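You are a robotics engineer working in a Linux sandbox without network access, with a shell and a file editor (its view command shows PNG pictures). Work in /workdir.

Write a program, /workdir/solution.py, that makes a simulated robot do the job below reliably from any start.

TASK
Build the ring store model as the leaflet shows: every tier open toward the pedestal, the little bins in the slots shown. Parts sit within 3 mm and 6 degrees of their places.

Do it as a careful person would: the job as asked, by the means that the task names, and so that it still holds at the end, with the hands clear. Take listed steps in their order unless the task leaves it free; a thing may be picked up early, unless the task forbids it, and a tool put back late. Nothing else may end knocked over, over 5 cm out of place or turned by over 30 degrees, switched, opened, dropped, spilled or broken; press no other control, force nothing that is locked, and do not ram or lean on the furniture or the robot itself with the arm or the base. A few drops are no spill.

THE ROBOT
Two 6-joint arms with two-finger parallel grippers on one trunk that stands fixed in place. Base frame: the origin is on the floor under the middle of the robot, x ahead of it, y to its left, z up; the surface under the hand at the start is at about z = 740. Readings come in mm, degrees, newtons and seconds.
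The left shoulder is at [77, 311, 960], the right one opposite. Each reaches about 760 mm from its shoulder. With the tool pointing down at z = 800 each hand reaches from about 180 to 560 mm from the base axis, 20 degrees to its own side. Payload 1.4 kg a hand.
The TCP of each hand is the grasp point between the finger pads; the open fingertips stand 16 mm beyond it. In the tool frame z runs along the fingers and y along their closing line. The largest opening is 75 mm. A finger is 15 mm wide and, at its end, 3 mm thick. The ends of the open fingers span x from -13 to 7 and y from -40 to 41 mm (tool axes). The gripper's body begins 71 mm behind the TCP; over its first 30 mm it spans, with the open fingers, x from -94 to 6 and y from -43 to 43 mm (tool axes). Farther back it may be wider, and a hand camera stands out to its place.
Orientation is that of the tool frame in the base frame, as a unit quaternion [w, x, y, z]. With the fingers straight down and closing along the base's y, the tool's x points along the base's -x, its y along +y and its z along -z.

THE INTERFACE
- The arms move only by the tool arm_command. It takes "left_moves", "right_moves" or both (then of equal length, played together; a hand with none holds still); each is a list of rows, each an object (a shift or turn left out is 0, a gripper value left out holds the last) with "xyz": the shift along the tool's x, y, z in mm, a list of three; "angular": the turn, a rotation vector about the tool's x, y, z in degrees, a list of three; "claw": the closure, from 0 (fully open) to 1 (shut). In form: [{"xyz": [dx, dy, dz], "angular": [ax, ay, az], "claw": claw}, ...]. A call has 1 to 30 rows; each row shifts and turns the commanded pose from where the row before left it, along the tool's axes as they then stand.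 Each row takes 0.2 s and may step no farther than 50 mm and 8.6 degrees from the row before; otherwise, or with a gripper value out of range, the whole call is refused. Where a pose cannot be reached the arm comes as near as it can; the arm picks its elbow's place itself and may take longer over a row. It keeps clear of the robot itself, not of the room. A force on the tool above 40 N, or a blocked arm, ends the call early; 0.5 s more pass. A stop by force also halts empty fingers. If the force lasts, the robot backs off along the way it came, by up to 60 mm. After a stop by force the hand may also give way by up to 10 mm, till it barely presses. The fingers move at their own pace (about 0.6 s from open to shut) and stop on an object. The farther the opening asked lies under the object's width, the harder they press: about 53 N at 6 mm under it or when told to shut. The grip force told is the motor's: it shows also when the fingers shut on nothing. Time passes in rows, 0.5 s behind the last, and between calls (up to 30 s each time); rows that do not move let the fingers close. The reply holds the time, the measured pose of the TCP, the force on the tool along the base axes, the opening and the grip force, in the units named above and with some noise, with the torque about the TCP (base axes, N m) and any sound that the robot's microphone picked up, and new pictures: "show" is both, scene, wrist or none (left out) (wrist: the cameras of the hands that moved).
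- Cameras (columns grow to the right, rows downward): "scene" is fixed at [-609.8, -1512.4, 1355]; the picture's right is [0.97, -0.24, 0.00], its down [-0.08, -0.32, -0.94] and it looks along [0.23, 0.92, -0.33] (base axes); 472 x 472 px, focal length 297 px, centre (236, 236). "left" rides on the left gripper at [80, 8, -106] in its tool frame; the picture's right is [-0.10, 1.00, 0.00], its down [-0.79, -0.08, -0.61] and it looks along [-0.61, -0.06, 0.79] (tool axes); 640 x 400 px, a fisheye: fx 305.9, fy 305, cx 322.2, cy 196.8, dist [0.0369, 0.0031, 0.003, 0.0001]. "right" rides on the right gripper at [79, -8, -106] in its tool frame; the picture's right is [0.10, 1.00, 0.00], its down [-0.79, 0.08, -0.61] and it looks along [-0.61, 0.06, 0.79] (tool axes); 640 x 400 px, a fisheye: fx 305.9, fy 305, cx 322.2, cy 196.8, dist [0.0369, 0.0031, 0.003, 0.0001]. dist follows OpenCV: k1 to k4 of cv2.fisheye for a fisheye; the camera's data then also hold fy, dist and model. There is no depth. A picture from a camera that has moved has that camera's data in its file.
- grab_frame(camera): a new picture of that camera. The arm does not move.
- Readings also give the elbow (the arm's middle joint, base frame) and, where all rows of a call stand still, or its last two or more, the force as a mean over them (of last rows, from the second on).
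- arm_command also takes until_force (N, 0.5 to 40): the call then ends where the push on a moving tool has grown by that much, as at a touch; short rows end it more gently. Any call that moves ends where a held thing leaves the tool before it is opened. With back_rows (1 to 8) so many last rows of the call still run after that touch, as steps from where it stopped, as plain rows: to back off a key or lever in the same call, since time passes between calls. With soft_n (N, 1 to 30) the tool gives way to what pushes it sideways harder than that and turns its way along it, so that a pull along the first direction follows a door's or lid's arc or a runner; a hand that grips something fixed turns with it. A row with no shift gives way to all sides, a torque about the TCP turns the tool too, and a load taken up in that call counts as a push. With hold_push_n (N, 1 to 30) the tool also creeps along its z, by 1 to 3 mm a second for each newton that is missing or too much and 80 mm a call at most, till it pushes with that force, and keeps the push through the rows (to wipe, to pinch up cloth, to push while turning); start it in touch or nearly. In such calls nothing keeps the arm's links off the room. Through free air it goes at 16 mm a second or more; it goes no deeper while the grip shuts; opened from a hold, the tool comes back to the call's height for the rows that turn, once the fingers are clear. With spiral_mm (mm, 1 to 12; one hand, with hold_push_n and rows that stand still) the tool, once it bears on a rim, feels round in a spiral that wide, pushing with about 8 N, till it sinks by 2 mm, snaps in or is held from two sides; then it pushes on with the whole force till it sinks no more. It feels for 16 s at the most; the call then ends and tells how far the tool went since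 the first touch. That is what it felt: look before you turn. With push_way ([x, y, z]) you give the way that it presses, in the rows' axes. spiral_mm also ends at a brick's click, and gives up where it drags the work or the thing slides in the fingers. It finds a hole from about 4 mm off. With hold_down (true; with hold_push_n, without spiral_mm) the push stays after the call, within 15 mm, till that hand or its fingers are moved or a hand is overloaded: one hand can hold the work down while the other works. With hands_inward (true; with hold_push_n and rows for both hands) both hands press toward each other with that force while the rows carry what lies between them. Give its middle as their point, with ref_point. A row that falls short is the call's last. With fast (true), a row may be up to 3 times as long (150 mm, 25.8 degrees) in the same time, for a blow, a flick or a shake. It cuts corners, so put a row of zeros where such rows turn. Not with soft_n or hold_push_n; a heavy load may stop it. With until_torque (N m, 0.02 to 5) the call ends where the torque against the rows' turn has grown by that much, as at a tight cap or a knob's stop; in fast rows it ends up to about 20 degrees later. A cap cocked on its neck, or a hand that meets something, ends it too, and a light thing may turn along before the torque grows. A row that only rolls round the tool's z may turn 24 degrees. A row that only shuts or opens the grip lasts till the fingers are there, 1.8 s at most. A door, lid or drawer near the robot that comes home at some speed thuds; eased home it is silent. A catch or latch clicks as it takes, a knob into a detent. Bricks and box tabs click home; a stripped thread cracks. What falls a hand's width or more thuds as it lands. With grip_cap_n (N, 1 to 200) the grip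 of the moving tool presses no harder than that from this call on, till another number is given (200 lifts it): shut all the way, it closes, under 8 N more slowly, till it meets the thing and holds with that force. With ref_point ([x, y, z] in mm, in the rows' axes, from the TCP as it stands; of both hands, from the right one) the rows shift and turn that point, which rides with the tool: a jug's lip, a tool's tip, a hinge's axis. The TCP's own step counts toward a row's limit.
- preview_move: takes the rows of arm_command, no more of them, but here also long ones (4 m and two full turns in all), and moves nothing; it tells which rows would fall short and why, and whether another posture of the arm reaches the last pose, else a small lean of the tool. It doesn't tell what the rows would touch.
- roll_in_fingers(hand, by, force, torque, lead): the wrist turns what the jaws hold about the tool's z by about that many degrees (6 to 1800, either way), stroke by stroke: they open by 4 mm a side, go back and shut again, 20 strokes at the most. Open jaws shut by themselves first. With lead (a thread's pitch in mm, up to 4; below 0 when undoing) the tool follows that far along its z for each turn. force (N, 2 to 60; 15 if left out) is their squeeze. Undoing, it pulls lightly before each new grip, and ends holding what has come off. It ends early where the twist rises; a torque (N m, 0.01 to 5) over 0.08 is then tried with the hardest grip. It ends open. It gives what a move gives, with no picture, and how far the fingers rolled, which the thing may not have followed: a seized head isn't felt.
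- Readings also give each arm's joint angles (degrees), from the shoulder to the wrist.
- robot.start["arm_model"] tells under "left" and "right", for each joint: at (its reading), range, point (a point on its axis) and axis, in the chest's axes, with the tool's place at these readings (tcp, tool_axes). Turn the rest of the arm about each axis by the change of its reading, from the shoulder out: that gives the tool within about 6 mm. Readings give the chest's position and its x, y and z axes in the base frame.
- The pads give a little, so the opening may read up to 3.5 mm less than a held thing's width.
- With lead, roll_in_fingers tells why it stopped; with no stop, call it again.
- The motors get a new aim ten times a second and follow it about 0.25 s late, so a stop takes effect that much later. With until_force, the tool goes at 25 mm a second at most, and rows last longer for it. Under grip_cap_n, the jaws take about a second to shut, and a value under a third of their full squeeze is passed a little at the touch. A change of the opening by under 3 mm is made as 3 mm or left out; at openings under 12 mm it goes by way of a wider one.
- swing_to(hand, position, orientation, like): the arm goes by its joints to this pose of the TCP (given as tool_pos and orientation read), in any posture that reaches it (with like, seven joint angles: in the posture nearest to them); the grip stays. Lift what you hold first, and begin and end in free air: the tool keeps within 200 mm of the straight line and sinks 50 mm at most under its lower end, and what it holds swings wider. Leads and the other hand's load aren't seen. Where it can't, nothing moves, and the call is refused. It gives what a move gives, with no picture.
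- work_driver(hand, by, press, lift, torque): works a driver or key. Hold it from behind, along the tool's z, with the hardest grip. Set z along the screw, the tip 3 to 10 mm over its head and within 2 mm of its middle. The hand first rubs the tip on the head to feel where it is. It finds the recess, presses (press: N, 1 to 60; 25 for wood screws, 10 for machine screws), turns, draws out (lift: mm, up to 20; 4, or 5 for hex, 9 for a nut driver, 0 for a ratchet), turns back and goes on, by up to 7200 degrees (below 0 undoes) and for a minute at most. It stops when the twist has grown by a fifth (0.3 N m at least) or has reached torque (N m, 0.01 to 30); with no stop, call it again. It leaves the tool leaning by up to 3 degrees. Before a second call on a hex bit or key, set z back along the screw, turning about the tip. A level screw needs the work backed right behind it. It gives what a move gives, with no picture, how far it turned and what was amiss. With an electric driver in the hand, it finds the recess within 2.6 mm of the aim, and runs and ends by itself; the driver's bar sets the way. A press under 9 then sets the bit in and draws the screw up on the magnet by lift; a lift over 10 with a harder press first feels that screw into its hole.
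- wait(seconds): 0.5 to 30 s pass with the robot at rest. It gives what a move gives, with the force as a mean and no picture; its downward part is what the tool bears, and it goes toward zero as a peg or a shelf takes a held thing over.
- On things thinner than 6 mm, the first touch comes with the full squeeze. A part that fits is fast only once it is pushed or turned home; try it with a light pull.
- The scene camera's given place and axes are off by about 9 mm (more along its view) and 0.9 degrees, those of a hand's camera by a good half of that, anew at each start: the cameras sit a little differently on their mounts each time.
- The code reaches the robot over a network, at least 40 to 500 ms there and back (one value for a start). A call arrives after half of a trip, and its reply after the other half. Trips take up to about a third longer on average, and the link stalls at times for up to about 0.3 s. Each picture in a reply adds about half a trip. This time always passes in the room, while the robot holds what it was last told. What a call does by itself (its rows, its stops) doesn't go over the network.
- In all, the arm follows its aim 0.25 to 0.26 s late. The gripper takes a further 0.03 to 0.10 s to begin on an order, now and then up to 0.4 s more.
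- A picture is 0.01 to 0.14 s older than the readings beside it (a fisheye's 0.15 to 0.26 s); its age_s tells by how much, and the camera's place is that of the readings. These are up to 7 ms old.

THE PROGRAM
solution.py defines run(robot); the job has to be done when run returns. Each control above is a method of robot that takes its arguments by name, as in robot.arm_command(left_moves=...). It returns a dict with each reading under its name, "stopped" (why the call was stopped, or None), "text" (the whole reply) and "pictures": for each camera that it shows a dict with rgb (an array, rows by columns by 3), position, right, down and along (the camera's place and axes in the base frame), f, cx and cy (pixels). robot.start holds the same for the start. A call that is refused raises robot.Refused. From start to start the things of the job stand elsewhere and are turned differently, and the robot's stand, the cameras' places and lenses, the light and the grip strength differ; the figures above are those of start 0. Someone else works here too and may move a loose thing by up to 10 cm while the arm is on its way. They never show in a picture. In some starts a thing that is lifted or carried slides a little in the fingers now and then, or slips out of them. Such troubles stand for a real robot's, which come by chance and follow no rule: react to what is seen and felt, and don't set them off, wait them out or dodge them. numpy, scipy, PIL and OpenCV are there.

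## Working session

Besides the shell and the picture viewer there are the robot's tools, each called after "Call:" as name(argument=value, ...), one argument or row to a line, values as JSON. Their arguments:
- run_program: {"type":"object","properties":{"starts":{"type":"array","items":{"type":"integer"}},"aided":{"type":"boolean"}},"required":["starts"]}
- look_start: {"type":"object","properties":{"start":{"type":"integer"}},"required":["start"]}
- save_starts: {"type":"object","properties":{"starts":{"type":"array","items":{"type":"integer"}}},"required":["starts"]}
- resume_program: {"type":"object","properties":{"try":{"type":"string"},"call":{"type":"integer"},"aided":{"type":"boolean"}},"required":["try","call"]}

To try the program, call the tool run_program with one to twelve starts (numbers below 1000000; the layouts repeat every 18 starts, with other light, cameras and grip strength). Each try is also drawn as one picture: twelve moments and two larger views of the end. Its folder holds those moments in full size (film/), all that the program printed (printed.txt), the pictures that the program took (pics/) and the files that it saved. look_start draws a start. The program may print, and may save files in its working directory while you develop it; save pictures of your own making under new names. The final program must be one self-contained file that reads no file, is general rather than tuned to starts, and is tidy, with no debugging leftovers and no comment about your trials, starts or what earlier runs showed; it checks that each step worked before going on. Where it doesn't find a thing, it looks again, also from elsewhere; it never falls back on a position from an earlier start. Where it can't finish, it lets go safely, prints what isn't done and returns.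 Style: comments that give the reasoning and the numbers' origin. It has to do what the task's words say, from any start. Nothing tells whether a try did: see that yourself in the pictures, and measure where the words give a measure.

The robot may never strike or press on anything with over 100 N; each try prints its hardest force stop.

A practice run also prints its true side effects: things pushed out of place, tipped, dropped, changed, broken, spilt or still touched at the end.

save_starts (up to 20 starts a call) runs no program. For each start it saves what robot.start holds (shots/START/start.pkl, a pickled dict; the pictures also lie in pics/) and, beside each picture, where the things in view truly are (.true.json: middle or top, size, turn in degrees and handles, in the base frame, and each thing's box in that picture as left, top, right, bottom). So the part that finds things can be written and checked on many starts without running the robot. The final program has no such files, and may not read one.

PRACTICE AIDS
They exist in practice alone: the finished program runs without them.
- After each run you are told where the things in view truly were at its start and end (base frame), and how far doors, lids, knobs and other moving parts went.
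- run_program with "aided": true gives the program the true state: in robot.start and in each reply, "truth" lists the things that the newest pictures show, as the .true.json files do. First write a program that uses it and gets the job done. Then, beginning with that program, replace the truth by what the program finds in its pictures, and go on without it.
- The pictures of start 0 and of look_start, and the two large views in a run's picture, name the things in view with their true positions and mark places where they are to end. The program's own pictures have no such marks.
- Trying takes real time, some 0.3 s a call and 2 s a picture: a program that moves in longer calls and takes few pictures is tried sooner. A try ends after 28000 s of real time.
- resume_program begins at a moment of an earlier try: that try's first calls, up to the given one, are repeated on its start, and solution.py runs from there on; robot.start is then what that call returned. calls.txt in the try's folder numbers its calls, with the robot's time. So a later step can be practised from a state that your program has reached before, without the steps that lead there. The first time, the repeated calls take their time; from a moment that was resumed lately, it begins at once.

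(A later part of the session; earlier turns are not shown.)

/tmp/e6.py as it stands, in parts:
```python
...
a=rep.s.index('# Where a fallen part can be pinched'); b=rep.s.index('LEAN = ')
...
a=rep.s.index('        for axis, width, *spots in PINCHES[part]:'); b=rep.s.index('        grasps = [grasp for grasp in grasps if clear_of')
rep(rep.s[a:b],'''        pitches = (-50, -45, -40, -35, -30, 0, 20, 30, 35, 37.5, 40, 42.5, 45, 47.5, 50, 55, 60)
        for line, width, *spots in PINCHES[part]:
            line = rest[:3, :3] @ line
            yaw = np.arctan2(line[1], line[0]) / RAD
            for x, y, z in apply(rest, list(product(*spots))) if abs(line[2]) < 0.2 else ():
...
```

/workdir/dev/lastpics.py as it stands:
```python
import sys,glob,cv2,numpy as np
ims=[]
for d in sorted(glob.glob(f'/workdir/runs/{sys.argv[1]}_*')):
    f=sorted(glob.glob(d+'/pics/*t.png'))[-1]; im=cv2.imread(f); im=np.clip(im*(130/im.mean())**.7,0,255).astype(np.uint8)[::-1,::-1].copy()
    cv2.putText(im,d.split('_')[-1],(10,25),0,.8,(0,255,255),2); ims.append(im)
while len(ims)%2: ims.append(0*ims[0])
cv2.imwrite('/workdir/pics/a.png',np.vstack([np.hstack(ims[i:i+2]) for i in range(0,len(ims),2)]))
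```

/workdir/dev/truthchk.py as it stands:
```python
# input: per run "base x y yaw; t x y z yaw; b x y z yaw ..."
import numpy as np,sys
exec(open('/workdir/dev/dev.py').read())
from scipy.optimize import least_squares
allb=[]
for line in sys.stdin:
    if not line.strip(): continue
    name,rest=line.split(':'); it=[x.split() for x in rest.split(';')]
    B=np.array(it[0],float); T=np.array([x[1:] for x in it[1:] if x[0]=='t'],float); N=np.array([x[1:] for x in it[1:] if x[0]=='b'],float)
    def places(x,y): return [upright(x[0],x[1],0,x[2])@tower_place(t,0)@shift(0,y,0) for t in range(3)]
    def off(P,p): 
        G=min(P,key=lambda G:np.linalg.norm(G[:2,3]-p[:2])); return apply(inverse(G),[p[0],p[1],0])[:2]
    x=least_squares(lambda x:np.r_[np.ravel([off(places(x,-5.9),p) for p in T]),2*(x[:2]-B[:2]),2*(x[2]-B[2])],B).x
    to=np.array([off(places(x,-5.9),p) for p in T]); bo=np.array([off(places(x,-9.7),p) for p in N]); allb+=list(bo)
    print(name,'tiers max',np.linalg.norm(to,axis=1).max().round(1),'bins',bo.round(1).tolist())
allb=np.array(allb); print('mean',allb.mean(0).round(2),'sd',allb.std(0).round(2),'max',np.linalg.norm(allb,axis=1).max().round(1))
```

```bash
cd /workdir && cmp solution.py runs/077_start151/solution.py && cmp solution.py runs/076_start140/solution.py && echo unchanged && python dev/truthchk.py <<'EOF'
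146: 417 -162 -179; t 499 -204 776 -144; t 418 -230 776 -179; t 337 -206 854 146; b 417 -226 850 0; b 497 -202 772 -145; t 418 -230 815 -179; t 337 -206 776 146; t 499 -204 854 -145; b 339 -202 811 -35; b 339 -202 772 -35; t 499 -204 815 -144; t 337 -206 815 146; t 418 -230 854 -179; b 418 -226 811 -1; b 339 -202 850 -35
147: 445 -10 -90; t 488 -91 776 -125; t 488 -91 815 -125; t 514 -10 854 -90; b 487 -88 811 -125; b 511 -8 811 -89; t 488 71 776 -55; t 488 71 815 -55; t 514 -10 776 -90; b 484 -89 850 -126; b 485 -88 772 55; t 488 -91 854 -125; t 514 -10 815 -90; t 488 71 854 -55; b 486 70 850 125; b 509 -11 850 -90
148: 441 -156 -94; t 478 -240 815 -129; t 478 -240 776 -129; t 490 -78 815 -59; b 476 -237 850 50; b 476 -238 772 51; t 490 -78 776 -59; t 478 -239 854 -129; t 509 -161 854 -94; b 506 -160 850 -94; b 507 -160 811 86; t 509 -161 815 -94; t 510 -161 776 -94; t 490 -78 854 -59; b 486 -80 772 -59; b 475 -238 811 50
149: 404 -174 -89; t 449 -254 776 -124; t 449 -254 854 -124; t 449 -254 815 -124; b 469 -172 850 -90; b 447 -251 772 56; t 473 -172 776 -89; t 446 -91 776 -54; t 472 -171 854 -89; b 446 -252 850 -125; b 470 -171 811 -89; t 473 -172 815 -89; t 446 -91 815 -54; t 446 -91 854 -54; b 443 -92 772 127; b 443 -93 850 -55
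150: 473 -31 -77; t 497 58 854 -42; t 540 -15 815 -77; t 533 -99 854 -112; b 494 57 850 138; b 495 56 772 -42; t 497 58 776 -42; t 534 -100 776 -112; t 497 58 815 -42; b 531 -97 850 -112; b 531 -98 772 67; t 540 -15 776 -77; t 533 -100 815 -112; t 540 -15 854 -77; b 530 -98 811 68; b 536 -16 850 103
151: 395 -10 -90; t 438 -92 854 -125; t 464 -10 815 -90; t 463 -11 854 -90; b 461 -10 811 90; b 434 -89 772 55; t 438 71 815 -55; t 438 -91 815 -125; t 438 -91 776 -125; b 460 -11 850 89; b 434 69 772 -55; t 438 71 776 -55; t 464 -10 776 -90; t 438 70 854 -55; b 434 -90 850 55; b 435 67 850 -56
EOF
python dev/lastpics.py 077
```

```text
unchanged
146 tiers max 0.6 bins [[1.1, -0.8], [0.3, 1.2], [0.6, -0.9], [0.6, -0.9], [0.1, -0.8], [0.6, -0.9]]
147 tiers max 0.3 bins [[-1.7, 1.0], [-2.0, 1.0], [0.8, -0.9], [-0.5, -0.6], [-0.5, 1.3], [1.0, -1.0]]
148 tiers max 0.8 bins [[-0.7, 0.3], [0.0, 0.9], [-0.6, 0.1], [-0.7, 1.1], [-0.5, -0.6], [0.7, 0.2]]
149 tiers max 1.5 bins [[-0.2, -0.2], [-1.0, 0.6], [0.4, 0.3], [-1.2, 0.8], [-1.4, 1.3], [-0.6, 0.7]]
150 tiers max 1.0 bins [[-1.6, 1.1], [-0.1, 1.0], [-1.6, 0.4], [-0.7, 0.7], [-0.3, -0.2], [-0.1, -0.4]]
151 tiers max 1.1 bins [[-0.3, 1.0], [0.6, -0.9], [0.7, 0.0], [-1.0, -0.7], [1.4, -0.3], [1.2, -1.1]]
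mean [-0.2   0.11] sd [0.88 0.81] max 2.2
```

View /workdir/pics/a.png

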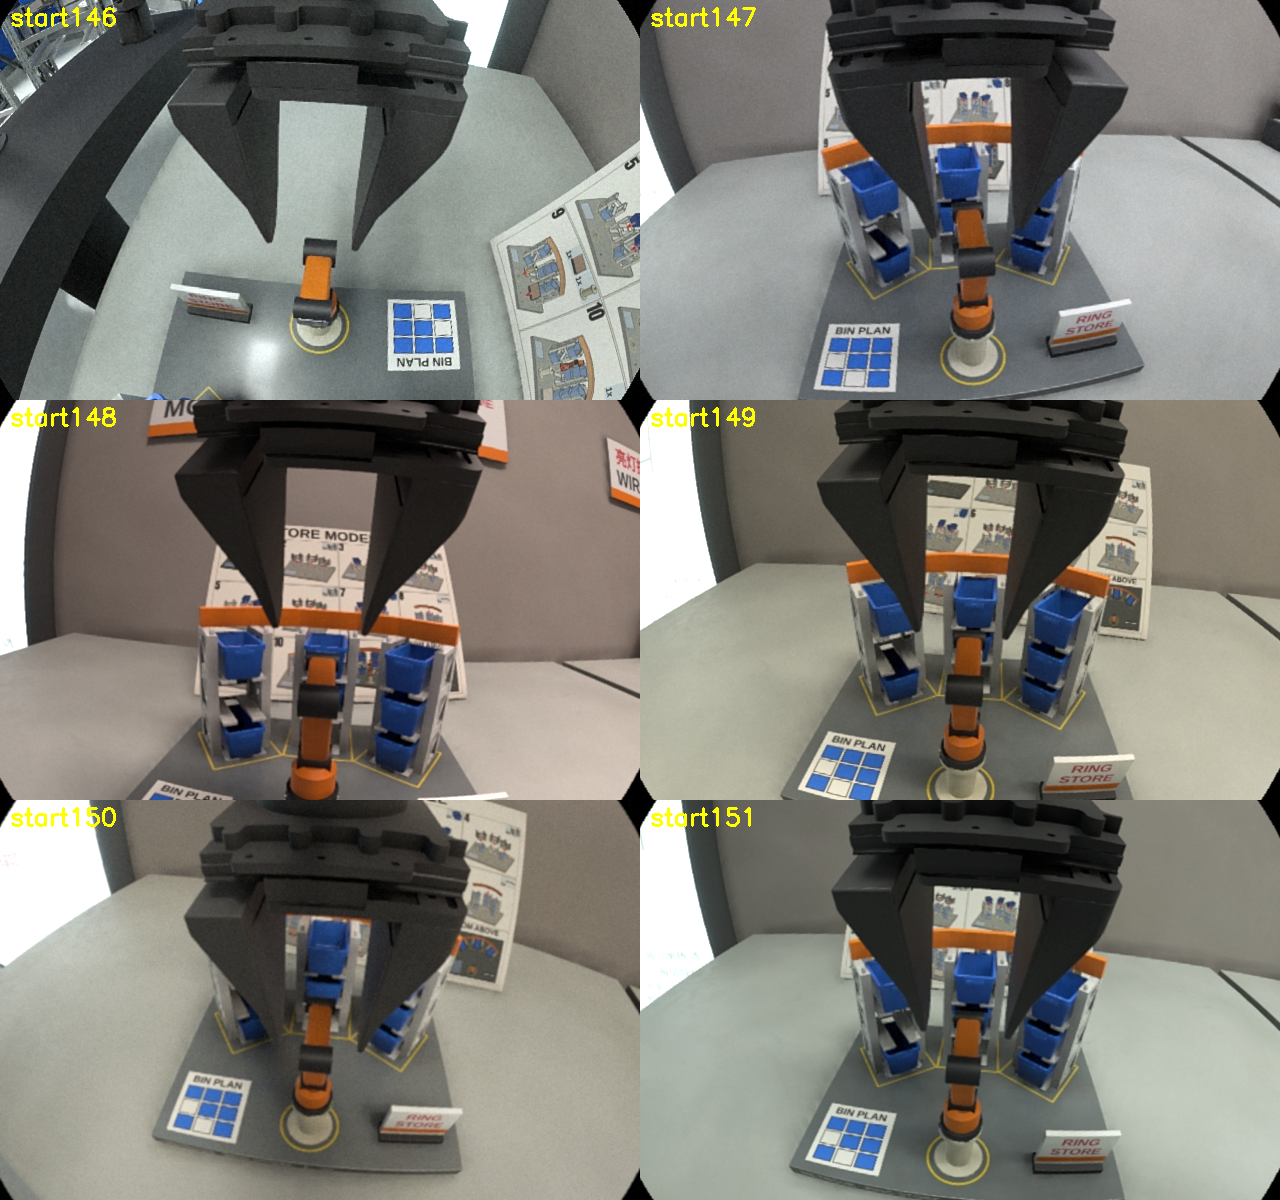

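```bash
cd /workdir && cat /tmp/beam.py; ls runs/077_start146/film runs/077_start146/pics | tail -40; python /tmp/beam.py 077_start146 26; cp pics/a.png pics/b.png; python /tmp/beam.py 077_start150 26; ls -la pics | tail
```

```text
import glob,cv2,numpy as np,sys,os
d=sys.argv[1]
fs=sorted(glob.glob(f'/workdir/runs/{d}/pics/*t.png'),key=lambda f:int(os.path.basename(f).split('_')[0]))[-int(sys.argv[2]):][:12]
ims=[]
for f in fs:
    im=cv2.imread(f); im=np.clip(im*(130/im.mean())**.7,0,255).astype(np.uint8)[::-1,::-1].copy(); im=cv2.resize(im,(320,200))
    cv2.putText(im,os.path.basename(f),(5,15),0,.5,(0,255,255),1); ims.append(im)
cv2.imwrite('/workdir/pics/a.png',np.vstack([np.hstack(ims[i:i+4]) for i in range(0,12,4)]))
553_right.json
553_right.png
556_right.json
556_right.png
557_right.json
557_right.png
560_right.json
560_right.png
565_right.json
565_right.png
569_right.json
569_right.png
570_right.json
570_right.png
573_right.json
573_right.png
575_right.json
575_right.png
577_right.json
577_right.png
581_right.json
581_right.png
584_right.json
584_right.png
585_right.json
585_right.png
588_right.json
588_right.png
591_right.json
591_right.png
595_right.json
595_right.png
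599_right.json
599_right.png
602_right.json
602_right.png
603_right.json
603_right.png
606_right.json
606_right.png
-rw-r--r-- 1 agent agent 1136027 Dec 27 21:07 b118.png
-rw-r--r-- 1 agent agent 1424567 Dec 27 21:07 b119.png
-rw-r--r-- 1 agent agent 1170228 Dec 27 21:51 b128.png
-rw-r--r-- 1 agent agent 2320582 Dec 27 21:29 l066.png
-rw-r--r-- 1 agent agent 2323524 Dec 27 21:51 l070.png
-rw-r--r-- 1 agent agent 2929912 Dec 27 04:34 ov0.png
-rw-r--r-- 1 agent agent 3126409 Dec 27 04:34 ov1.png
-rw-r--r-- 1 agent agent 2988650 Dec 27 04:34 ov2.png
-rw-r--r-- 1 agent agent 1451571 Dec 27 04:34 s0_left.png
-rw-r--r-- 1 agent agent 1645535 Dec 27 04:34 s0_right.png
```

View /workdir/runs/077_start146/film.png

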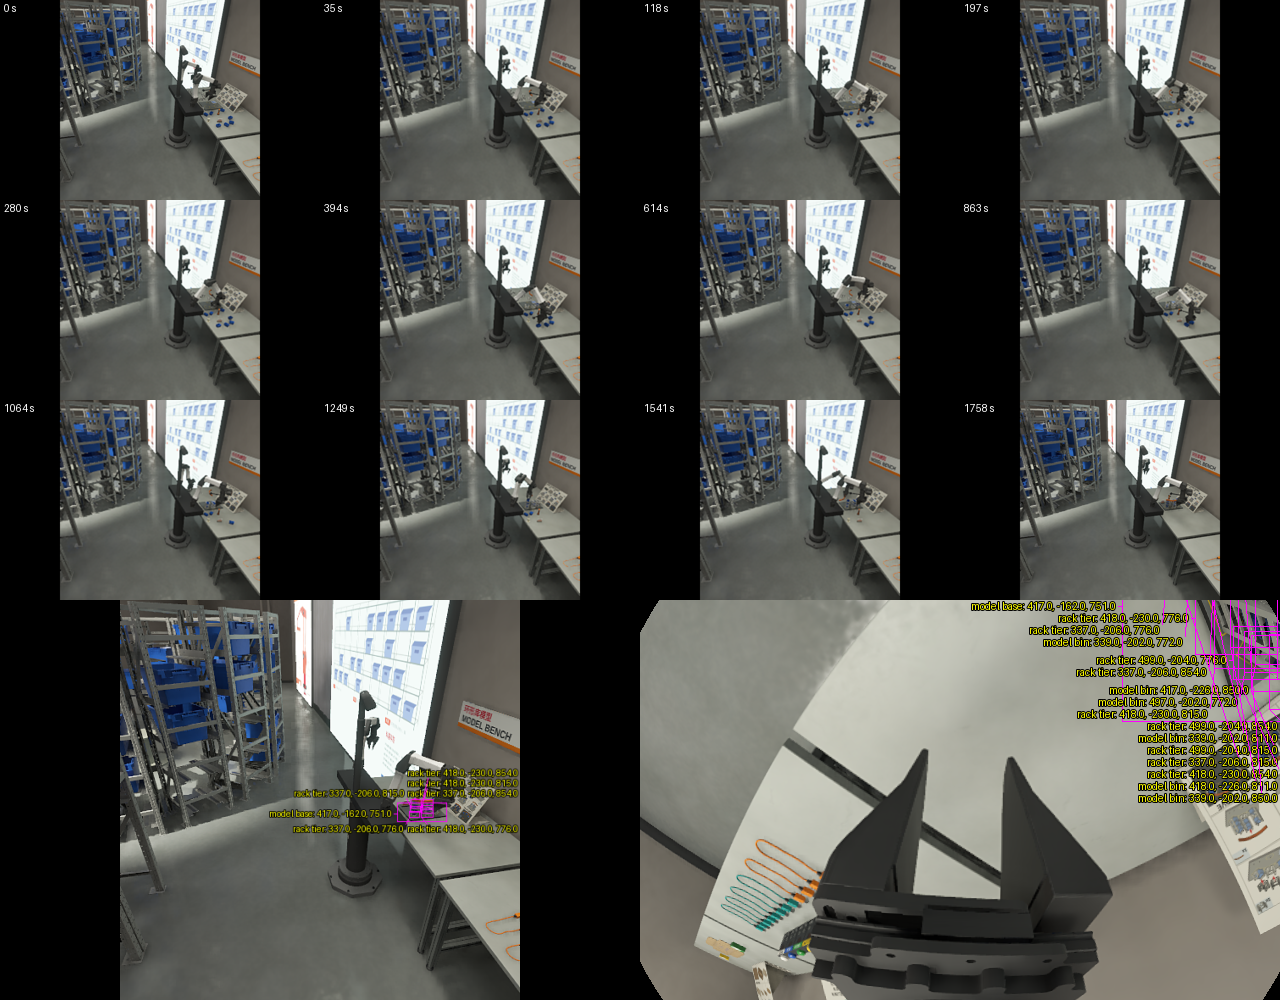

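View /workdir/runs/077_start150/film.png

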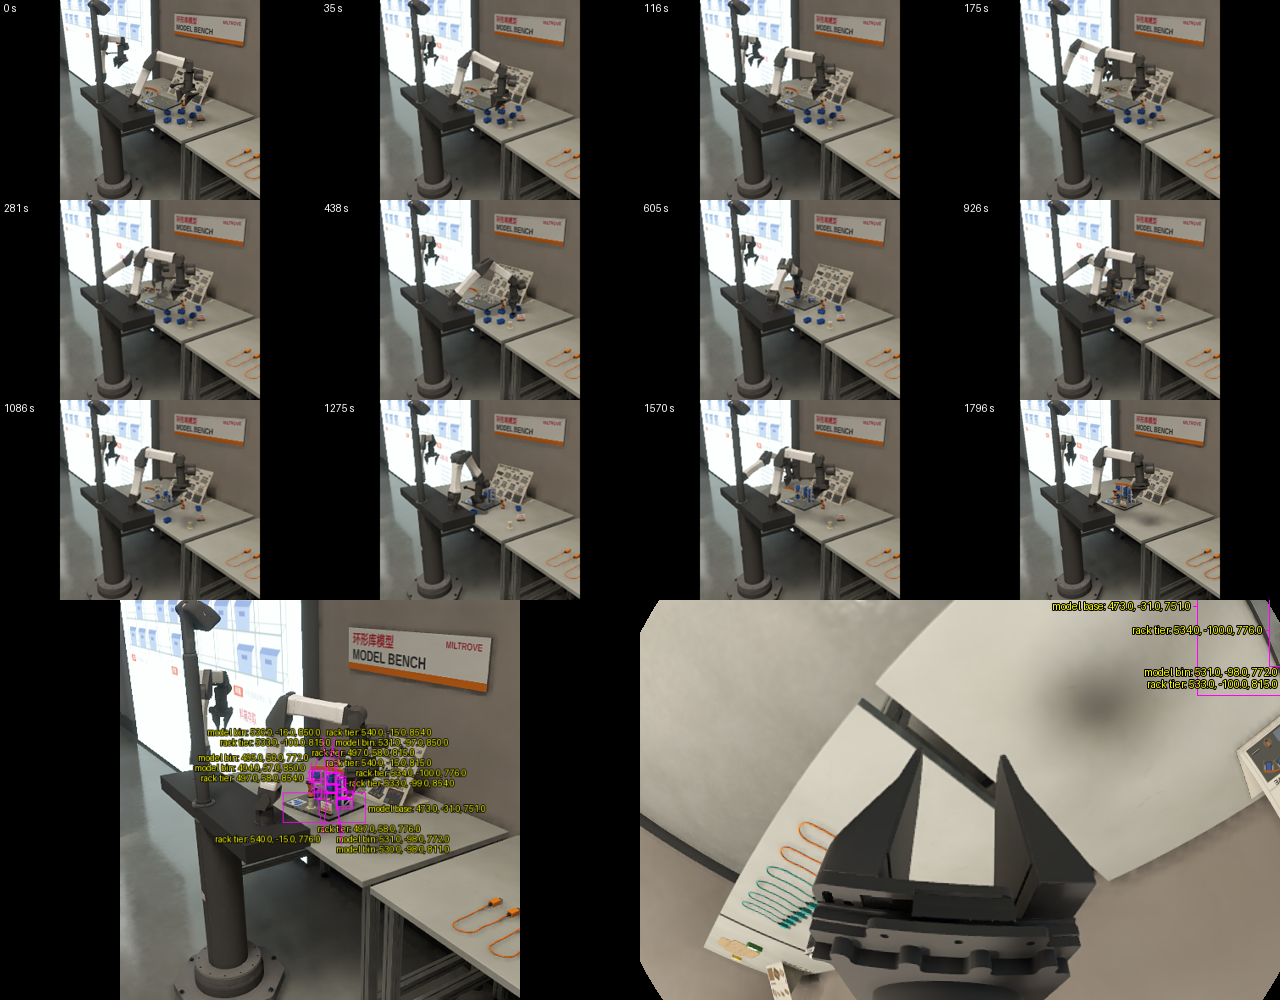

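View /workdir/pics/b.png

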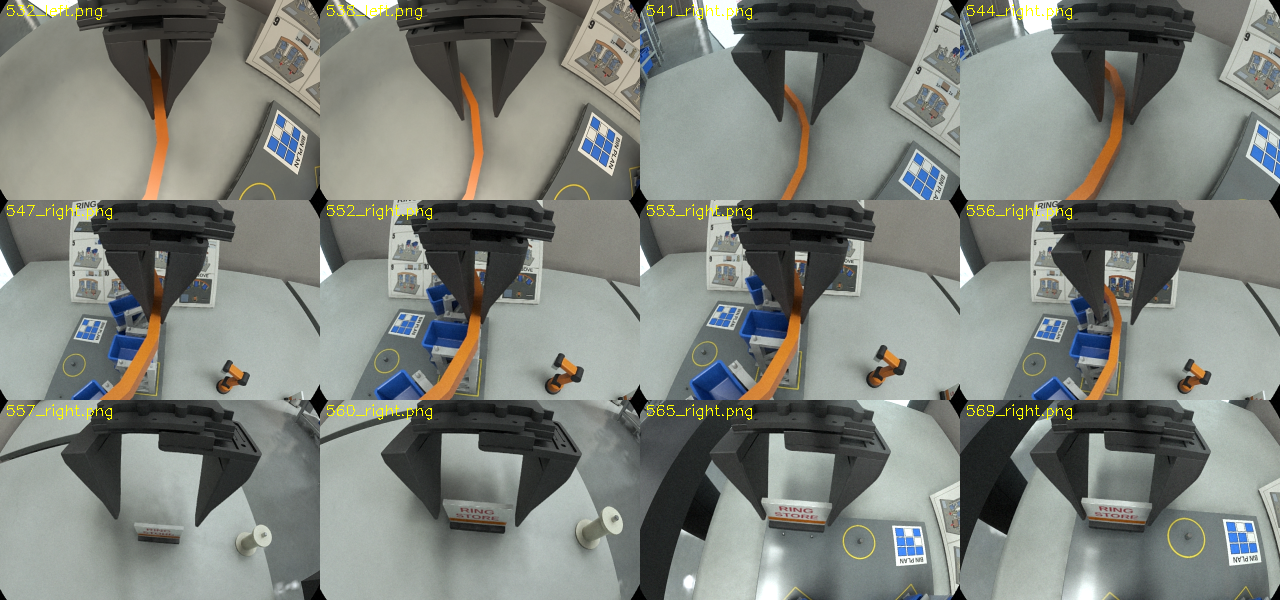

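View /workdir/pics/a.png

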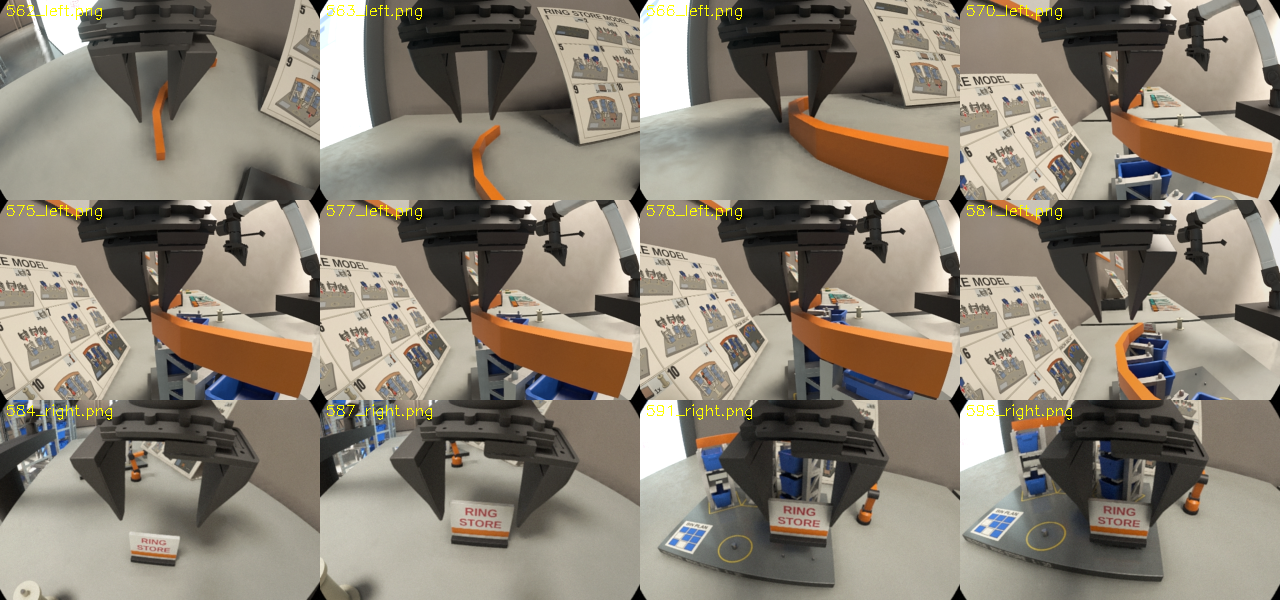

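Call:
run_program(
  starts=[152,153,154,155,156,157],
)

```text
start 152: the program ran to its end; ended at 1287 s after 429 calls; force stops 0; side effects: none; picture: runs/078_start152/film.png
truly, at the start (base frame, mm): model base middle [433.0, 30.0, 751.0], turned -89.0 degrees; rack tier middle [247.0, 243.0, 762.0], turned -87.0 degrees; rack tier middle [238.0, 57.0, 762.0], turned -95.0 degrees; rack tier middle [252.0, 473.0, 762.0], turned 95.0 degrees; model bin middle [444.0, -166.0, 755.0], turned -2.0 degrees; model bin middle [253.0, -192.0, 755.0], turned 1.0 degrees; rack tier middle [349.0, 226.0, 762.0], turned -161.0 degrees; rack tier middle [376.0, 337.0, 762.0], turned 36.0 degrees; rack tier middle [335.0, 435.0, 762.0], turned -105.0 degrees; model bin middle [289.0, -392.0, 755.0], turned 45.0 degrees; model bin middle [363.0, -236.0, 755.0], turned 107.0 degrees; rack tier middle [263.0, 347.0, 762.0], turned 83.0 degrees; rack tier middle [674.0, 263.0, 762.0], turned 71.0 degrees; rack tier middle [432.0, 480.0, 762.0], turned -38.0 degrees; model bin middle [232.0, -40.0, 755.0], turned -107.0 degrees; model bin middle [279.0, -483.0, 755.0], turned -166.0 degrees
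truly, at the end (base frame, mm): model base middle [433.0, 30.0, 751.0], turned -89.0 degrees; rack tier middle [477.0, -51.0, 815.0], turned -124.0 degrees; rack tier middle [502.0, 31.0, 854.0], turned -89.0 degrees; rack tier middle [502.0, 31.0, 815.0], turned -89.0 degrees; model bin middle [474.0, -48.0, 772.0], turned -124.0 degrees; model bin middle [472.0, 108.0, 772.0], turned 126.0 degrees; rack tier middle [475.0, 111.0, 776.0], turned -54.0 degrees; rack tier middle [475.0, 111.0, 815.0], turned -54.0 degrees; rack tier middle [477.0, -51.0, 776.0], turned -124.0 degrees; model bin middle [499.0, 31.0, 850.0], turned 91.0 degrees; model bin middle [474.0, -49.0, 811.0], turned 56.0 degrees; rack tier middle [475.0, 111.0, 854.0], turned -54.0 degrees; rack tier middle [477.0, -51.0, 854.0], turned -124.0 degrees; rack tier middle [502.0, 31.0, 776.0], turned -89.0 degrees; model bin middle [471.0, 110.0, 850.0], turned -54.0 degrees; model bin middle [498.0, 32.0, 811.0], turned -89.0 degrees
The ring store is built.

start 153: the program ran to its end; ended at 1841 s after 559 calls; force stops 0; side effects: none; picture: runs/078_start153/film.png
truly, at the start (base frame, mm): model base middle [512.0, -7.0, 751.0], turned 92.0 degrees; rack tier middle [275.0, 193.0, 762.0], turned 10.0 degrees; rack tier middle [285.0, 289.0, 762.0], turned -96.0 degrees; rack tier middle [384.0, 431.0, 762.0], turned -86.0 degrees; model bin middle [555.0, -212.0, 755.0], turned -44.0 degrees; model bin middle [384.0, -199.0, 755.0], turned 152.0 degrees; rack tier middle [317.0, 71.0, 762.0], turned 30.0 degrees; rack tier middle [387.0, 340.0, 762.0], turned 128.0 degrees; rack tier middle [276.0, 375.0, 762.0], turned -170.0 degrees; model bin middle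 [468.0, -502.0, 755.0], turned 78.0 degrees; model bin middle [336.0, -367.0, 755.0], turned -165.0 degrees; rack tier middle [448.0, 201.0, 762.0], turned -76.0 degrees; rack tier middle [482.0, 321.0, 762.0], turned -90.0 degrees; rack tier middle [475.0, 434.0, 762.0], turned 101.0 degrees; model bin middle [343.0, -90.0, 755.0], turned 26.0 degrees; model bin middle [661.0, -448.0, 755.0], turned 17.0 degrees
truly, at the end (base frame, mm): model base middle [512.0, -7.0, 751.0], turned 92.0 degrees; rack tier middle [465.0, 72.0, 776.0], turned 58.0 degrees; rack tier middle [443.0, -10.0, 854.0], turned 93.0 degrees; rack tier middle [471.0, -89.0, 815.0], turned 127.0 degrees; model bin middle [446.0, -10.0, 811.0], turned -87.0 degrees; model bin middle [447.0, -9.0, 850.0], turned 93.0 degrees; rack tier middle [472.0, -89.0, 776.0], turned 127.0 degrees; rack tier middle [443.0, -10.0, 776.0], turned 93.0 degrees; rack tier middle [465.0, 72.0, 815.0], turned 58.0 degrees; model bin middle [476.0, -87.0, 850.0], turned 127.0 degrees; model bin middle [468.0, 70.0, 811.0], turned -122.0 degrees; rack tier middle [472.0, -90.0, 854.0], turned 127.0 degrees; rack tier middle [465.0, 72.0, 854.0], turned 58.0 degrees; rack tier middle [443.0, -10.0, 815.0], turned 93.0 degrees; model bin middle [469.0, 69.0, 772.0], turned 58.0 degrees; model bin middle [468.0, 70.0, 850.0], turned 59.0 degrees
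Setback: a tier is not where it was.
Setback: the left arm fell short: stopped in row 5 (left hand): the held thing left the tool; the commanded pose is now the measured one.
Setback: the tier has slipped out of the fingers.
The ring store is built.

start 154: the program ran to its end; ended at 1636 s after 498 calls; force stops 0; side effects: none; picture: runs/078_start154/film.png
truly, at the start (base frame, mm): model base middle [495.0, 10.0, 751.0], turned 175.0 degrees; rack tier middle [532.0, 324.0, 762.0], turned -15.0 degrees; rack tier middle [329.0, 381.0, 762.0], turned -157.0 degrees; rack tier middle [449.0, 425.0, 762.0], turned 12.0 degrees; model bin middle [398.0, -280.0, 755.0], turned 57.0 degrees; model bin middle [401.0, -476.0, 755.0], turned -78.0 degrees; rack tier middle [631.0, 220.0, 762.0], turned 144.0 degrees; rack tier middle [322.0, 531.0, 762.0], turned -79.0 degrees; rack tier middle [432.0, 535.0, 762.0], turned 179.0 degrees; model bin middle [322.0, -155.0, 755.0], turned 85.0 degrees; model bin middle [399.0, -383.0, 755.0], turned -133.0 degrees; rack tier middle [489.0, 206.0, 762.0], turned 160.0 degrees; rack tier middle [394.0, 272.0, 762.0], turned 158.0 degrees; rack tier middle [536.0, 409.0, 762.0], turned -91.0 degrees; model bin middle [607.0, -373.0, 755.0], turned -170.0 degrees; model bin middle [432.0, -179.0, 755.0], turned 57.0 degrees
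truly, at the end (base frame, mm): model base middle [495.0, 10.0, 751.0], turned 175.0 degrees; rack tier middle [410.0, -27.0, 815.0], turned 141.0 degrees; rack tier middle [489.0, -59.0, 776.0], turned 175.0 degrees; rack tier middle [571.0, -41.0, 815.0], turned -149.0 degrees; model bin middle [489.0, -55.0, 811.0], turned 175.0 degrees; model bin middle [413.0, -23.0, 811.0], turned -40.0 degrees; rack tier middle [572.0, -40.0, 854.0], turned -149.0 degrees; rack tier middle [410.0, -27.0, 776.0], turned 140.0 degrees; rack tier middle [410.0, -27.0, 854.0], turned 141.0 degrees; model bin middle [413.0, -23.0, 772.0], turned 140.0 degrees; model bin middle [413.0, -24.0, 850.0], turned -40.0 degrees; rack tier middle [489.0, -59.0, 815.0], turned 176.0 degrees; rack tier middle [489.0, -59.0, 854.0], turned 176.0 degrees; rack tier middle [571.0, -40.0, 776.0], turned -150.0 degrees; model bin middle [569.0, -37.0, 850.0], turned -151.0 degrees; model bin middle [571.0, -38.0, 772.0], turned 30.0 degrees
Setback: a tier is not where it was.
The ring store is built.

start 155: the program ran to its end; ended at 1972 s after 596 calls; force stops 0; side effects: none; picture: runs/078_start155/film.png
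truly, at the start (base frame, mm): model base middle [485.0, -112.0, 751.0], turned 80.0 degrees; rack tier middle [406.0, 95.0, 762.0], turned -96.0 degrees; rack tier middle [374.0, 177.0, 762.0], turned -103.0 degrees; rack tier middle [398.0, 262.0, 762.0], turned -102.0 degrees; model bin middle [411.0, -318.0, 755.0], turned -88.0 degrees; model bin middle [474.0, -588.0, 755.0], turned 23.0 degrees; rack tier middle [487.0, 117.0, 762.0], turned -89.0 degrees; rack tier middle [549.0, 261.0, 762.0], turned 97.0 degrees; rack tier middle [610.0, 362.0, 762.0], turned 76.0 degrees; model bin middle [693.0, -270.0, 755.0], turned -37.0 degrees; model bin middle [493.0, -442.0, 755.0], turned 12.0 degrees; rack tier middle [648.0, 98.0, 762.0], turned -78.0 degrees; rack tier middle [565.0, 183.0, 762.0], turned 3.0 degrees; rack tier middle [450.0, 383.0, 762.0], turned 141.0 degrees; model bin middle [665.0, -118.0, 755.0], turned 150.0 degrees; model bin middle [691.0, -402.0, 755.0], turned 108.0 degrees
truly, at the end (base frame, mm): model base middle [485.0, -112.0, 751.0], turned 80.0 degrees; rack tier middle [428.0, -185.0, 776.0], turned 116.0 degrees; rack tier middle [428.0, -185.0, 815.0], turned 116.0 degrees; rack tier middle [417.0, -101.0, 854.0], turned 81.0 degrees; model bin middle [421.0, -101.0, 811.0], turned -101.0 degrees; model bin middle [433.0, -182.0, 850.0], turned 116.0 degrees; rack tier middle [455.0, -25.0, 854.0], turned 46.0 degrees; rack tier middle [417.0, -101.0, 815.0], turned 81.0 degrees; rack tier middle [417.0, -101.0, 776.0], turned 81.0 degrees; model bin middle [458.0, -28.0, 850.0], turned -133.0 degrees; rack tier middle [428.0, -185.0, 854.0], turned 116.0 degrees; rack tier middle [455.0, -25.0, 815.0], turned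 46.0 degrees; rack tier middle [455.0, -25.0, 776.0], turned 46.0 degrees; model bin middle [432.0, -183.0, 772.0], turned 115.0 degrees; model bin middle [421.0, -101.0, 850.0], turned 80.0 degrees; curved tie beam middle [416.0, -101.0, 880.0], turned 81.0 degrees
Setback: a bin is not where it was.
The ring store is built.

start 156: the program ran to its end; ended at 1879 s after 604 calls; force stops 0; side effects: none; picture: runs/078_start156/film.png
truly, at the start (base frame, mm): model base middle [471.0, -53.0, 751.0], turned -89.0 degrees; rack tier middle [277.0, 136.0, 762.0], turned -35.0 degrees; rack tier middle [280.0, 261.0, 762.0], turned -128.0 degrees; rack tier middle [277.0, 382.0, 762.0], turned -26.0 degrees; model bin middle [318.0, -350.0, 755.0], turned -1.0 degrees; model bin middle [531.0, -517.0, 755.0], turned 39.0 degrees; rack tier middle [392.0, 142.0, 762.0], turned -100.0 degrees; rack tier middle [392.0, 244.0, 762.0], turned -132.0 degrees; rack tier middle [427.0, 334.0, 762.0], turned -81.0 degrees; model bin middle [277.0, -255.0, 755.0], turned 74.0 degrees; model bin middle [421.0, -251.0, 755.0], turned 50.0 degrees; rack tier middle [479.0, 165.0, 762.0], turned -95.0 degrees; rack tier middle [370.0, 457.0, 762.0], turned 12.0 degrees; rack tier middle [735.0, 240.0, 762.0], turned -105.0 degrees; model bin middle [281.0, -15.0, 755.0], turned -93.0 degrees; model bin middle [446.0, -447.0, 755.0], turned -115.0 degrees
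truly, at the end (base frame, mm): model base middle [471.0, -53.0, 751.0], turned -89.0 degrees; rack tier middle [515.0, -133.0, 776.0], turned -124.0 degrees; rack tier middle [515.0, -133.0, 854.0], turned -124.0 degrees; model bin middle [513.0, -131.0, 811.0], turned 56.0 degrees; model bin middle [537.0, -51.0, 811.0], turned 91.0 degrees; rack tier middle [513.0, 29.0, 776.0], turned -54.0 degrees; rack tier middle [515.0, -133.0, 815.0], turned -124.0 degrees; rack tier middle [513.0, 29.0, 854.0], turned -54.0 degrees; model bin middle [536.0, -51.0, 850.0], turned -89.0 degrees; model bin middle [512.0, -131.0, 772.0], turned 56.0 degrees; rack tier middle [539.0, -52.0, 776.0], turned -89.0 degrees; rack tier middle [513.0, 29.0, 815.0], turned -54.0 degrees; rack tier middle [540.0, -52.0, 854.0], turned -89.0 degrees; model bin middle [511.0, 28.0, 850.0], turned -54.0 degrees; model bin middle [512.0, -131.0, 850.0], turned -124.0 degrees; model bin middle [510.0, 28.0, 772.0], turned -54.0 degrees
Setback: a tier is not where it was.
The ring store is built.

start 157: the program ran to its end; ended at 1652 s after 513 calls; force stops 0; side effects: none; picture: runs/078_start157/film.png
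truly, at the start (base frame, mm): model base middle [395.0, -60.0, 751.0], turned -90.0 degrees; rack tier middle [222.0, -53.0, 762.0], turned 2.0 degrees; rack tier middle [365.0, 288.0, 762.0], turned 173.0 degrees; rack tier middle [362.0, 379.0, 762.0], turned 26.0 degrees; model bin middle [219.0, -121.0, 755.0], turned 104.0 degrees; model bin middle [327.0, -398.0, 755.0], turned -100.0 degrees; rack tier middle [319.0, 140.0, 762.0], turned -72.0 degrees; rack tier middle [216.0, 149.0, 762.0], turned -173.0 degrees; rack tier middle [250.0, 360.0, 762.0], turned -135.0 degrees; model bin middle [358.0, -253.0, 755.0], turned -24.0 degrees; model bin middle [268.0, -582.0, 755.0], turned 100.0 degrees; rack tier middle [224.0, 43.0, 762.0], turned -63.0 degrees; rack tier middle [428.0, 172.0, 762.0], turned -15.0 degrees; rack tier middle [606.0, 210.0, 762.0], turned -172.0 degrees; model bin middle [249.0, -376.0, 755.0], turned -4.0 degrees; model bin middle [456.0, -436.0, 755.0], turned 75.0 degrees
truly, at the end (base frame, mm): model base middle [395.0, -60.0, 751.0], turned -90.0 degrees; rack tier middle [439.0, 21.0, 854.0], turned -55.0 degrees; rack tier middle [439.0, 21.0, 815.0], turned -55.0 degrees; rack tier middle [464.0, -60.0, 815.0], turned -90.0 degrees; model bin middle [434.0, 20.0, 850.0], turned 125.0 degrees; model bin middle [435.0, -139.0, 850.0], turned -126.0 degrees; rack tier middle [464.0, -60.0, 776.0], turned -90.0 degrees; rack tier middle [438.0, -141.0, 854.0], turned -125.0 degrees; rack tier middle [438.0, -141.0, 815.0], turned -125.0 degrees; model bin middle [460.0, -60.0, 811.0], turned -91.0 degrees; model bin middle [434.0, -140.0, 811.0], turned 55.0 degrees; rack tier middle [438.0, -141.0, 776.0], turned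 -125.0 degrees; rack tier middle [438.0, 21.0, 776.0], turned -55.0 degrees; rack tier middle [464.0, -60.0, 854.0], turned -90.0 degrees; model bin middle [460.0, -60.0, 850.0], turned -91.0 degrees; model bin middle [435.0, 19.0, 772.0], turned 124.0 degrees
Setback: the right arm fell short: a pose was out of reach.
Setback: a bin is not where it was.
The ring store is built.
```

```bash
cd /workdir && cmp solution.py runs/078_start157/solution.py && echo unchanged && python dev/truthchk.py <<'EOF'
152: 433 30 -89; t 477 -51 815 -124; t 502 31 854 -89; t 502 31 815 -89; b 474 -48 772 -124; b 472 108 772 126; t 475 111 776 -54; t 475 111 815 -54; t 477 -51 776 -124; b 499 31 850 91; b 474 -49 811 56; t 475 111 854 -54; t 477 -51 854 -124; t 502 31 776 -89; b 471 110 850 -54; b 498 32 811 -89
153: 512 -7 92; t 465 72 776 58; t 443 -10 854 93; t 471 -89 815 127; b 446 -10 811 -87; b 447 -9 850 93; t 472 -89 776 127; t 443 -10 776 93; t 465 72 815 58; b 476 -87 850 127; b 468 70 811 -122; t 472 -90 854 127; t 465 72 854 58; t 443 -10 815 93; b 469 69 772 58; b 468 70 850 59
154: 495 10 175; t 410 -27 815 141; t 489 -59 776 175; t 571 -41 815 -149; b 489 -55 811 175; b 413 -23 811 -40; t 572 -40 854 -149; t 410 -27 776 140; t 410 -27 854 141; b 413 -23 772 140; b 413 -24 850 -40; t 489 -59 815 176; t 489 -59 854 176; t 571 -40 776 -150; b 569 -37 850 -151; b 571 -38 772 30
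155: 485 -112 80; t 428 -185 776 116; t 428 -185 815 116; t 417 -101 854 81; b 421 -101 811 -101; b 433 -182 850 116; t 455 -25 854 46; t 417 -101 815 81; t 417 -101 776 81; b 458 -28 850 -133; t 428 -185 854 116; t 455 -25 815 46; t 455 -25 776 46; b 432 -183 772 115; b 421 -101 850 80
156: 471 -53 -89; t 515 -133 776 -124; t 515 -133 854 -124; b 513 -131 811 56; b 537 -51 811 91; t 513 29 776 -54; t 515 -133 815 -124; t 513 29 854 -54; b 536 -51 850 -89; b 512 -131 772 56; t 539 -52 776 -89; t 513 29 815 -54; t 540 -52 854 -89; b 511 28 850 -54; b 512 -131 850 -124; b 510 28 772 -54
157: 395 -60 -90; t 439 21 854 -55; t 439 21 815 -55; t 464 -60 815 -90; b 434 20 850 125; b 435 -139 850 -126; t 464 -60 776 -90; t 438 -141 854 -125; t 438 -141 815 -125; b 460 -60 811 -91; b 434 -140 811 55; t 438 -141 776 -125; t 438 21 776 -55; t 464 -60 854 -90; b 460 -60 850 -91; b 435 19 772 124
EOF
python dev/lastpics.py 078
echo; grep -nE "open\(|pickle|truth|imwrite|\.save|TODO|start [0-9]|trial|earlier run" solution.py; grep -n "^import\|^from" solution.py; grep -n "print(" solution.py
echo; for d in runs/07[678]_start*; do echo "$(basename $d): slips $(grep -c slipped $d/printed.txt) moved $(grep -c 'is not where it was' $d/printed.txt)"; done
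```

```text
unchanged
152 tiers max 0.5 bins [[-0.3, -0.5], [0.8, -0.8], [-0.4, 1.0], [0.5, 0.1], [-1.4, -0.4], [-1.4, -0.0]]
153 tiers max 0.9 bins [[-0.3, 0.7], [0.6, -0.4], [-0.5, -1.3], [-0.3, 0.2], [-0.6, -1.2], [-0.3, 0.2]]
154 tiers max 0.9 bins [[0.2, -0.2], [0.3, -0.8], [0.3, -0.8], [-0.3, -0.1], [0.6, -0.5], [-0.6, 1.4]]
155 tiers max 0.5 bins [[0.4, -0.6], [0.5, -1.7], [-0.2, -0.1], [0.0, -0.3], [0.4, -0.6]]
156 tiers max 0.8 bins [[-0.5, 0.6], [-0.9, 1.1], [-0.9, 0.1], [0.1, -0.2], [-0.6, 1.7], [0.1, -0.2], [-1.2, 0.8]]
157 tiers max 0.7 bins [[-1.9, -0.6], [0.2, -0.0], [-0.1, -0.2], [1.6, -0.3], [-0.1, -0.2], [-0.5, -0.3]]
mean [-0.17 -0.12] sd [0.69 0.71] max 2.0

15:from collections import namedtuple
16:from contextlib import contextmanager, suppress
17:from copy import copy
18:from functools import lru_cache
19:from itertools import product
21:import cv2
22:import numpy as np
23:from scipy.optimize import least_squares
24:from scipy.spatial import ConvexHull
25:from scipy.spatial.transform import Rotation
1814:        print(f"Setback: {setback}.")
2229:        print(f"Stopped: {trouble}.")
2234:        print("The ring store is built.")
2236:        print(f"Not done: {', '.join(missing) or 'the whole model'}.")

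076_start140: slips 0 moved 1
076_start141: slips 0 moved 1
076_start142: slips 0 moved 0
076_start143: slips 1 moved 1
076_start144: slips 1 moved 1
076_start145: slips 0 moved 1
077_start146: slips 0 moved 1
077_start147: slips 1 moved 1
077_start148: slips 0 moved 1
077_start149: slips 0 moved 1
077_start150: slips 1 moved 1
077_start151: slips 0 moved 1
078_start152: slips 0 moved 0
078_start153: slips 1 moved 1
078_start154: slips 0 moved 1
078_start155: slips 0 moved 1
078_start156: slips 0 moved 1
078_start157: slips 0 moved 1
```

View /workdir/pics/a.png

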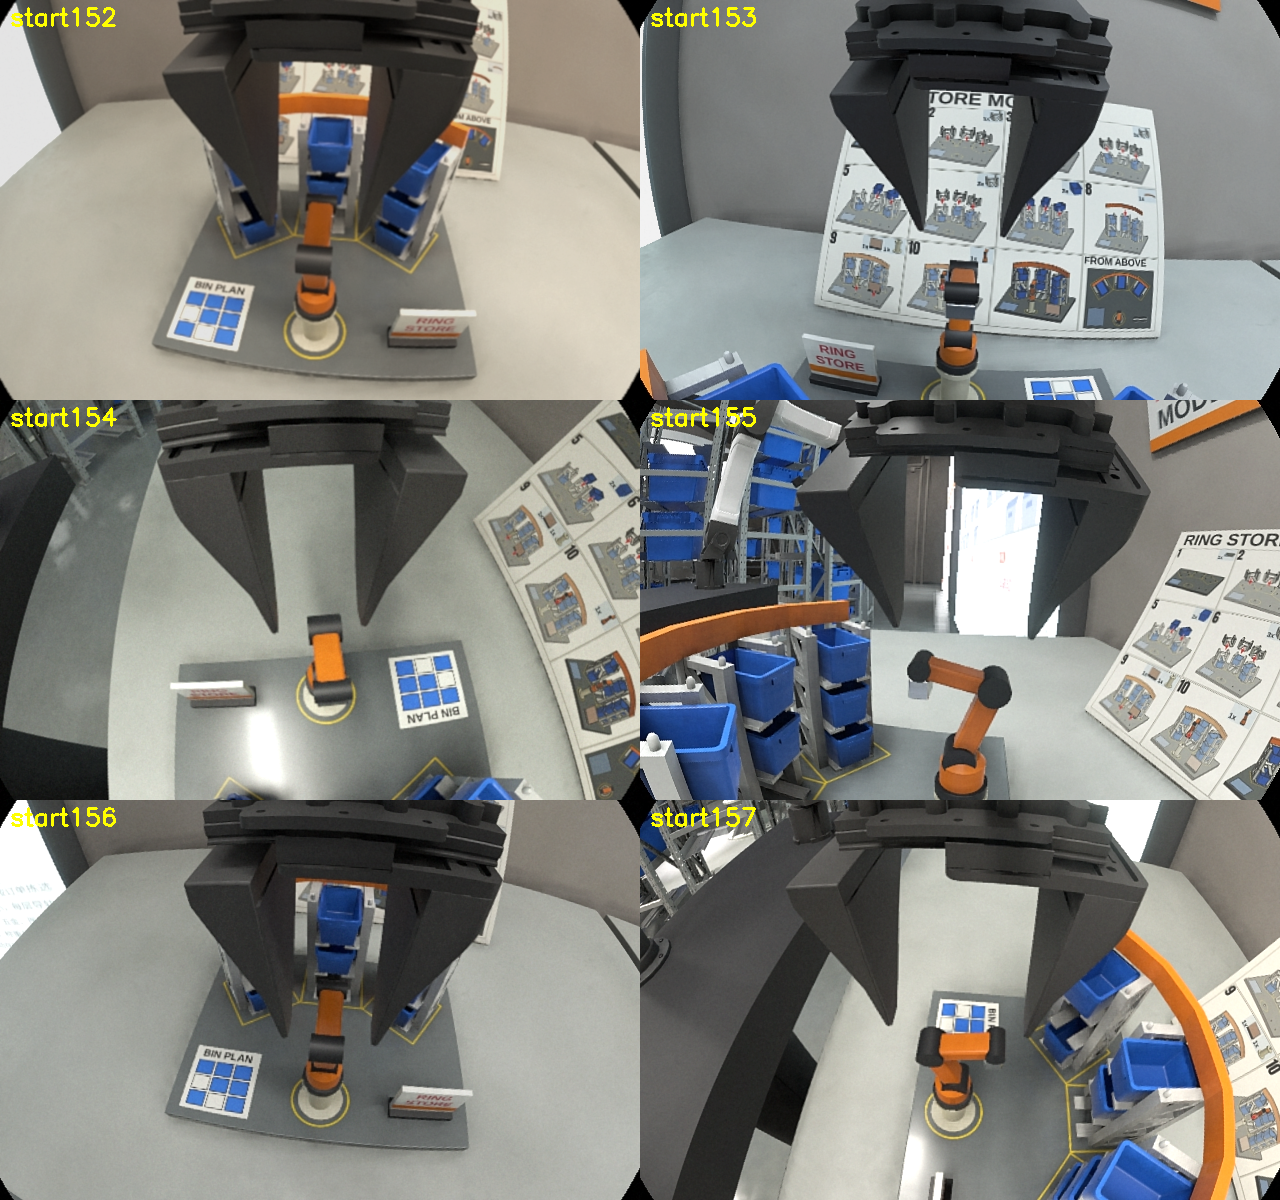

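```bash
cd /workdir && for s in 153 154 156; do python /tmp/beam.py 078_start$s 24; cp pics/a.png /tmp/b$s.png; done; python -c "
import cv2,numpy as np
cv2.imwrite('/workdir/pics/a.png',np.vstack([cv2.imread(f'/tmp/b{s}.png')[:400] for s in (153,154,156)]))"
```

```text
(no output)
```

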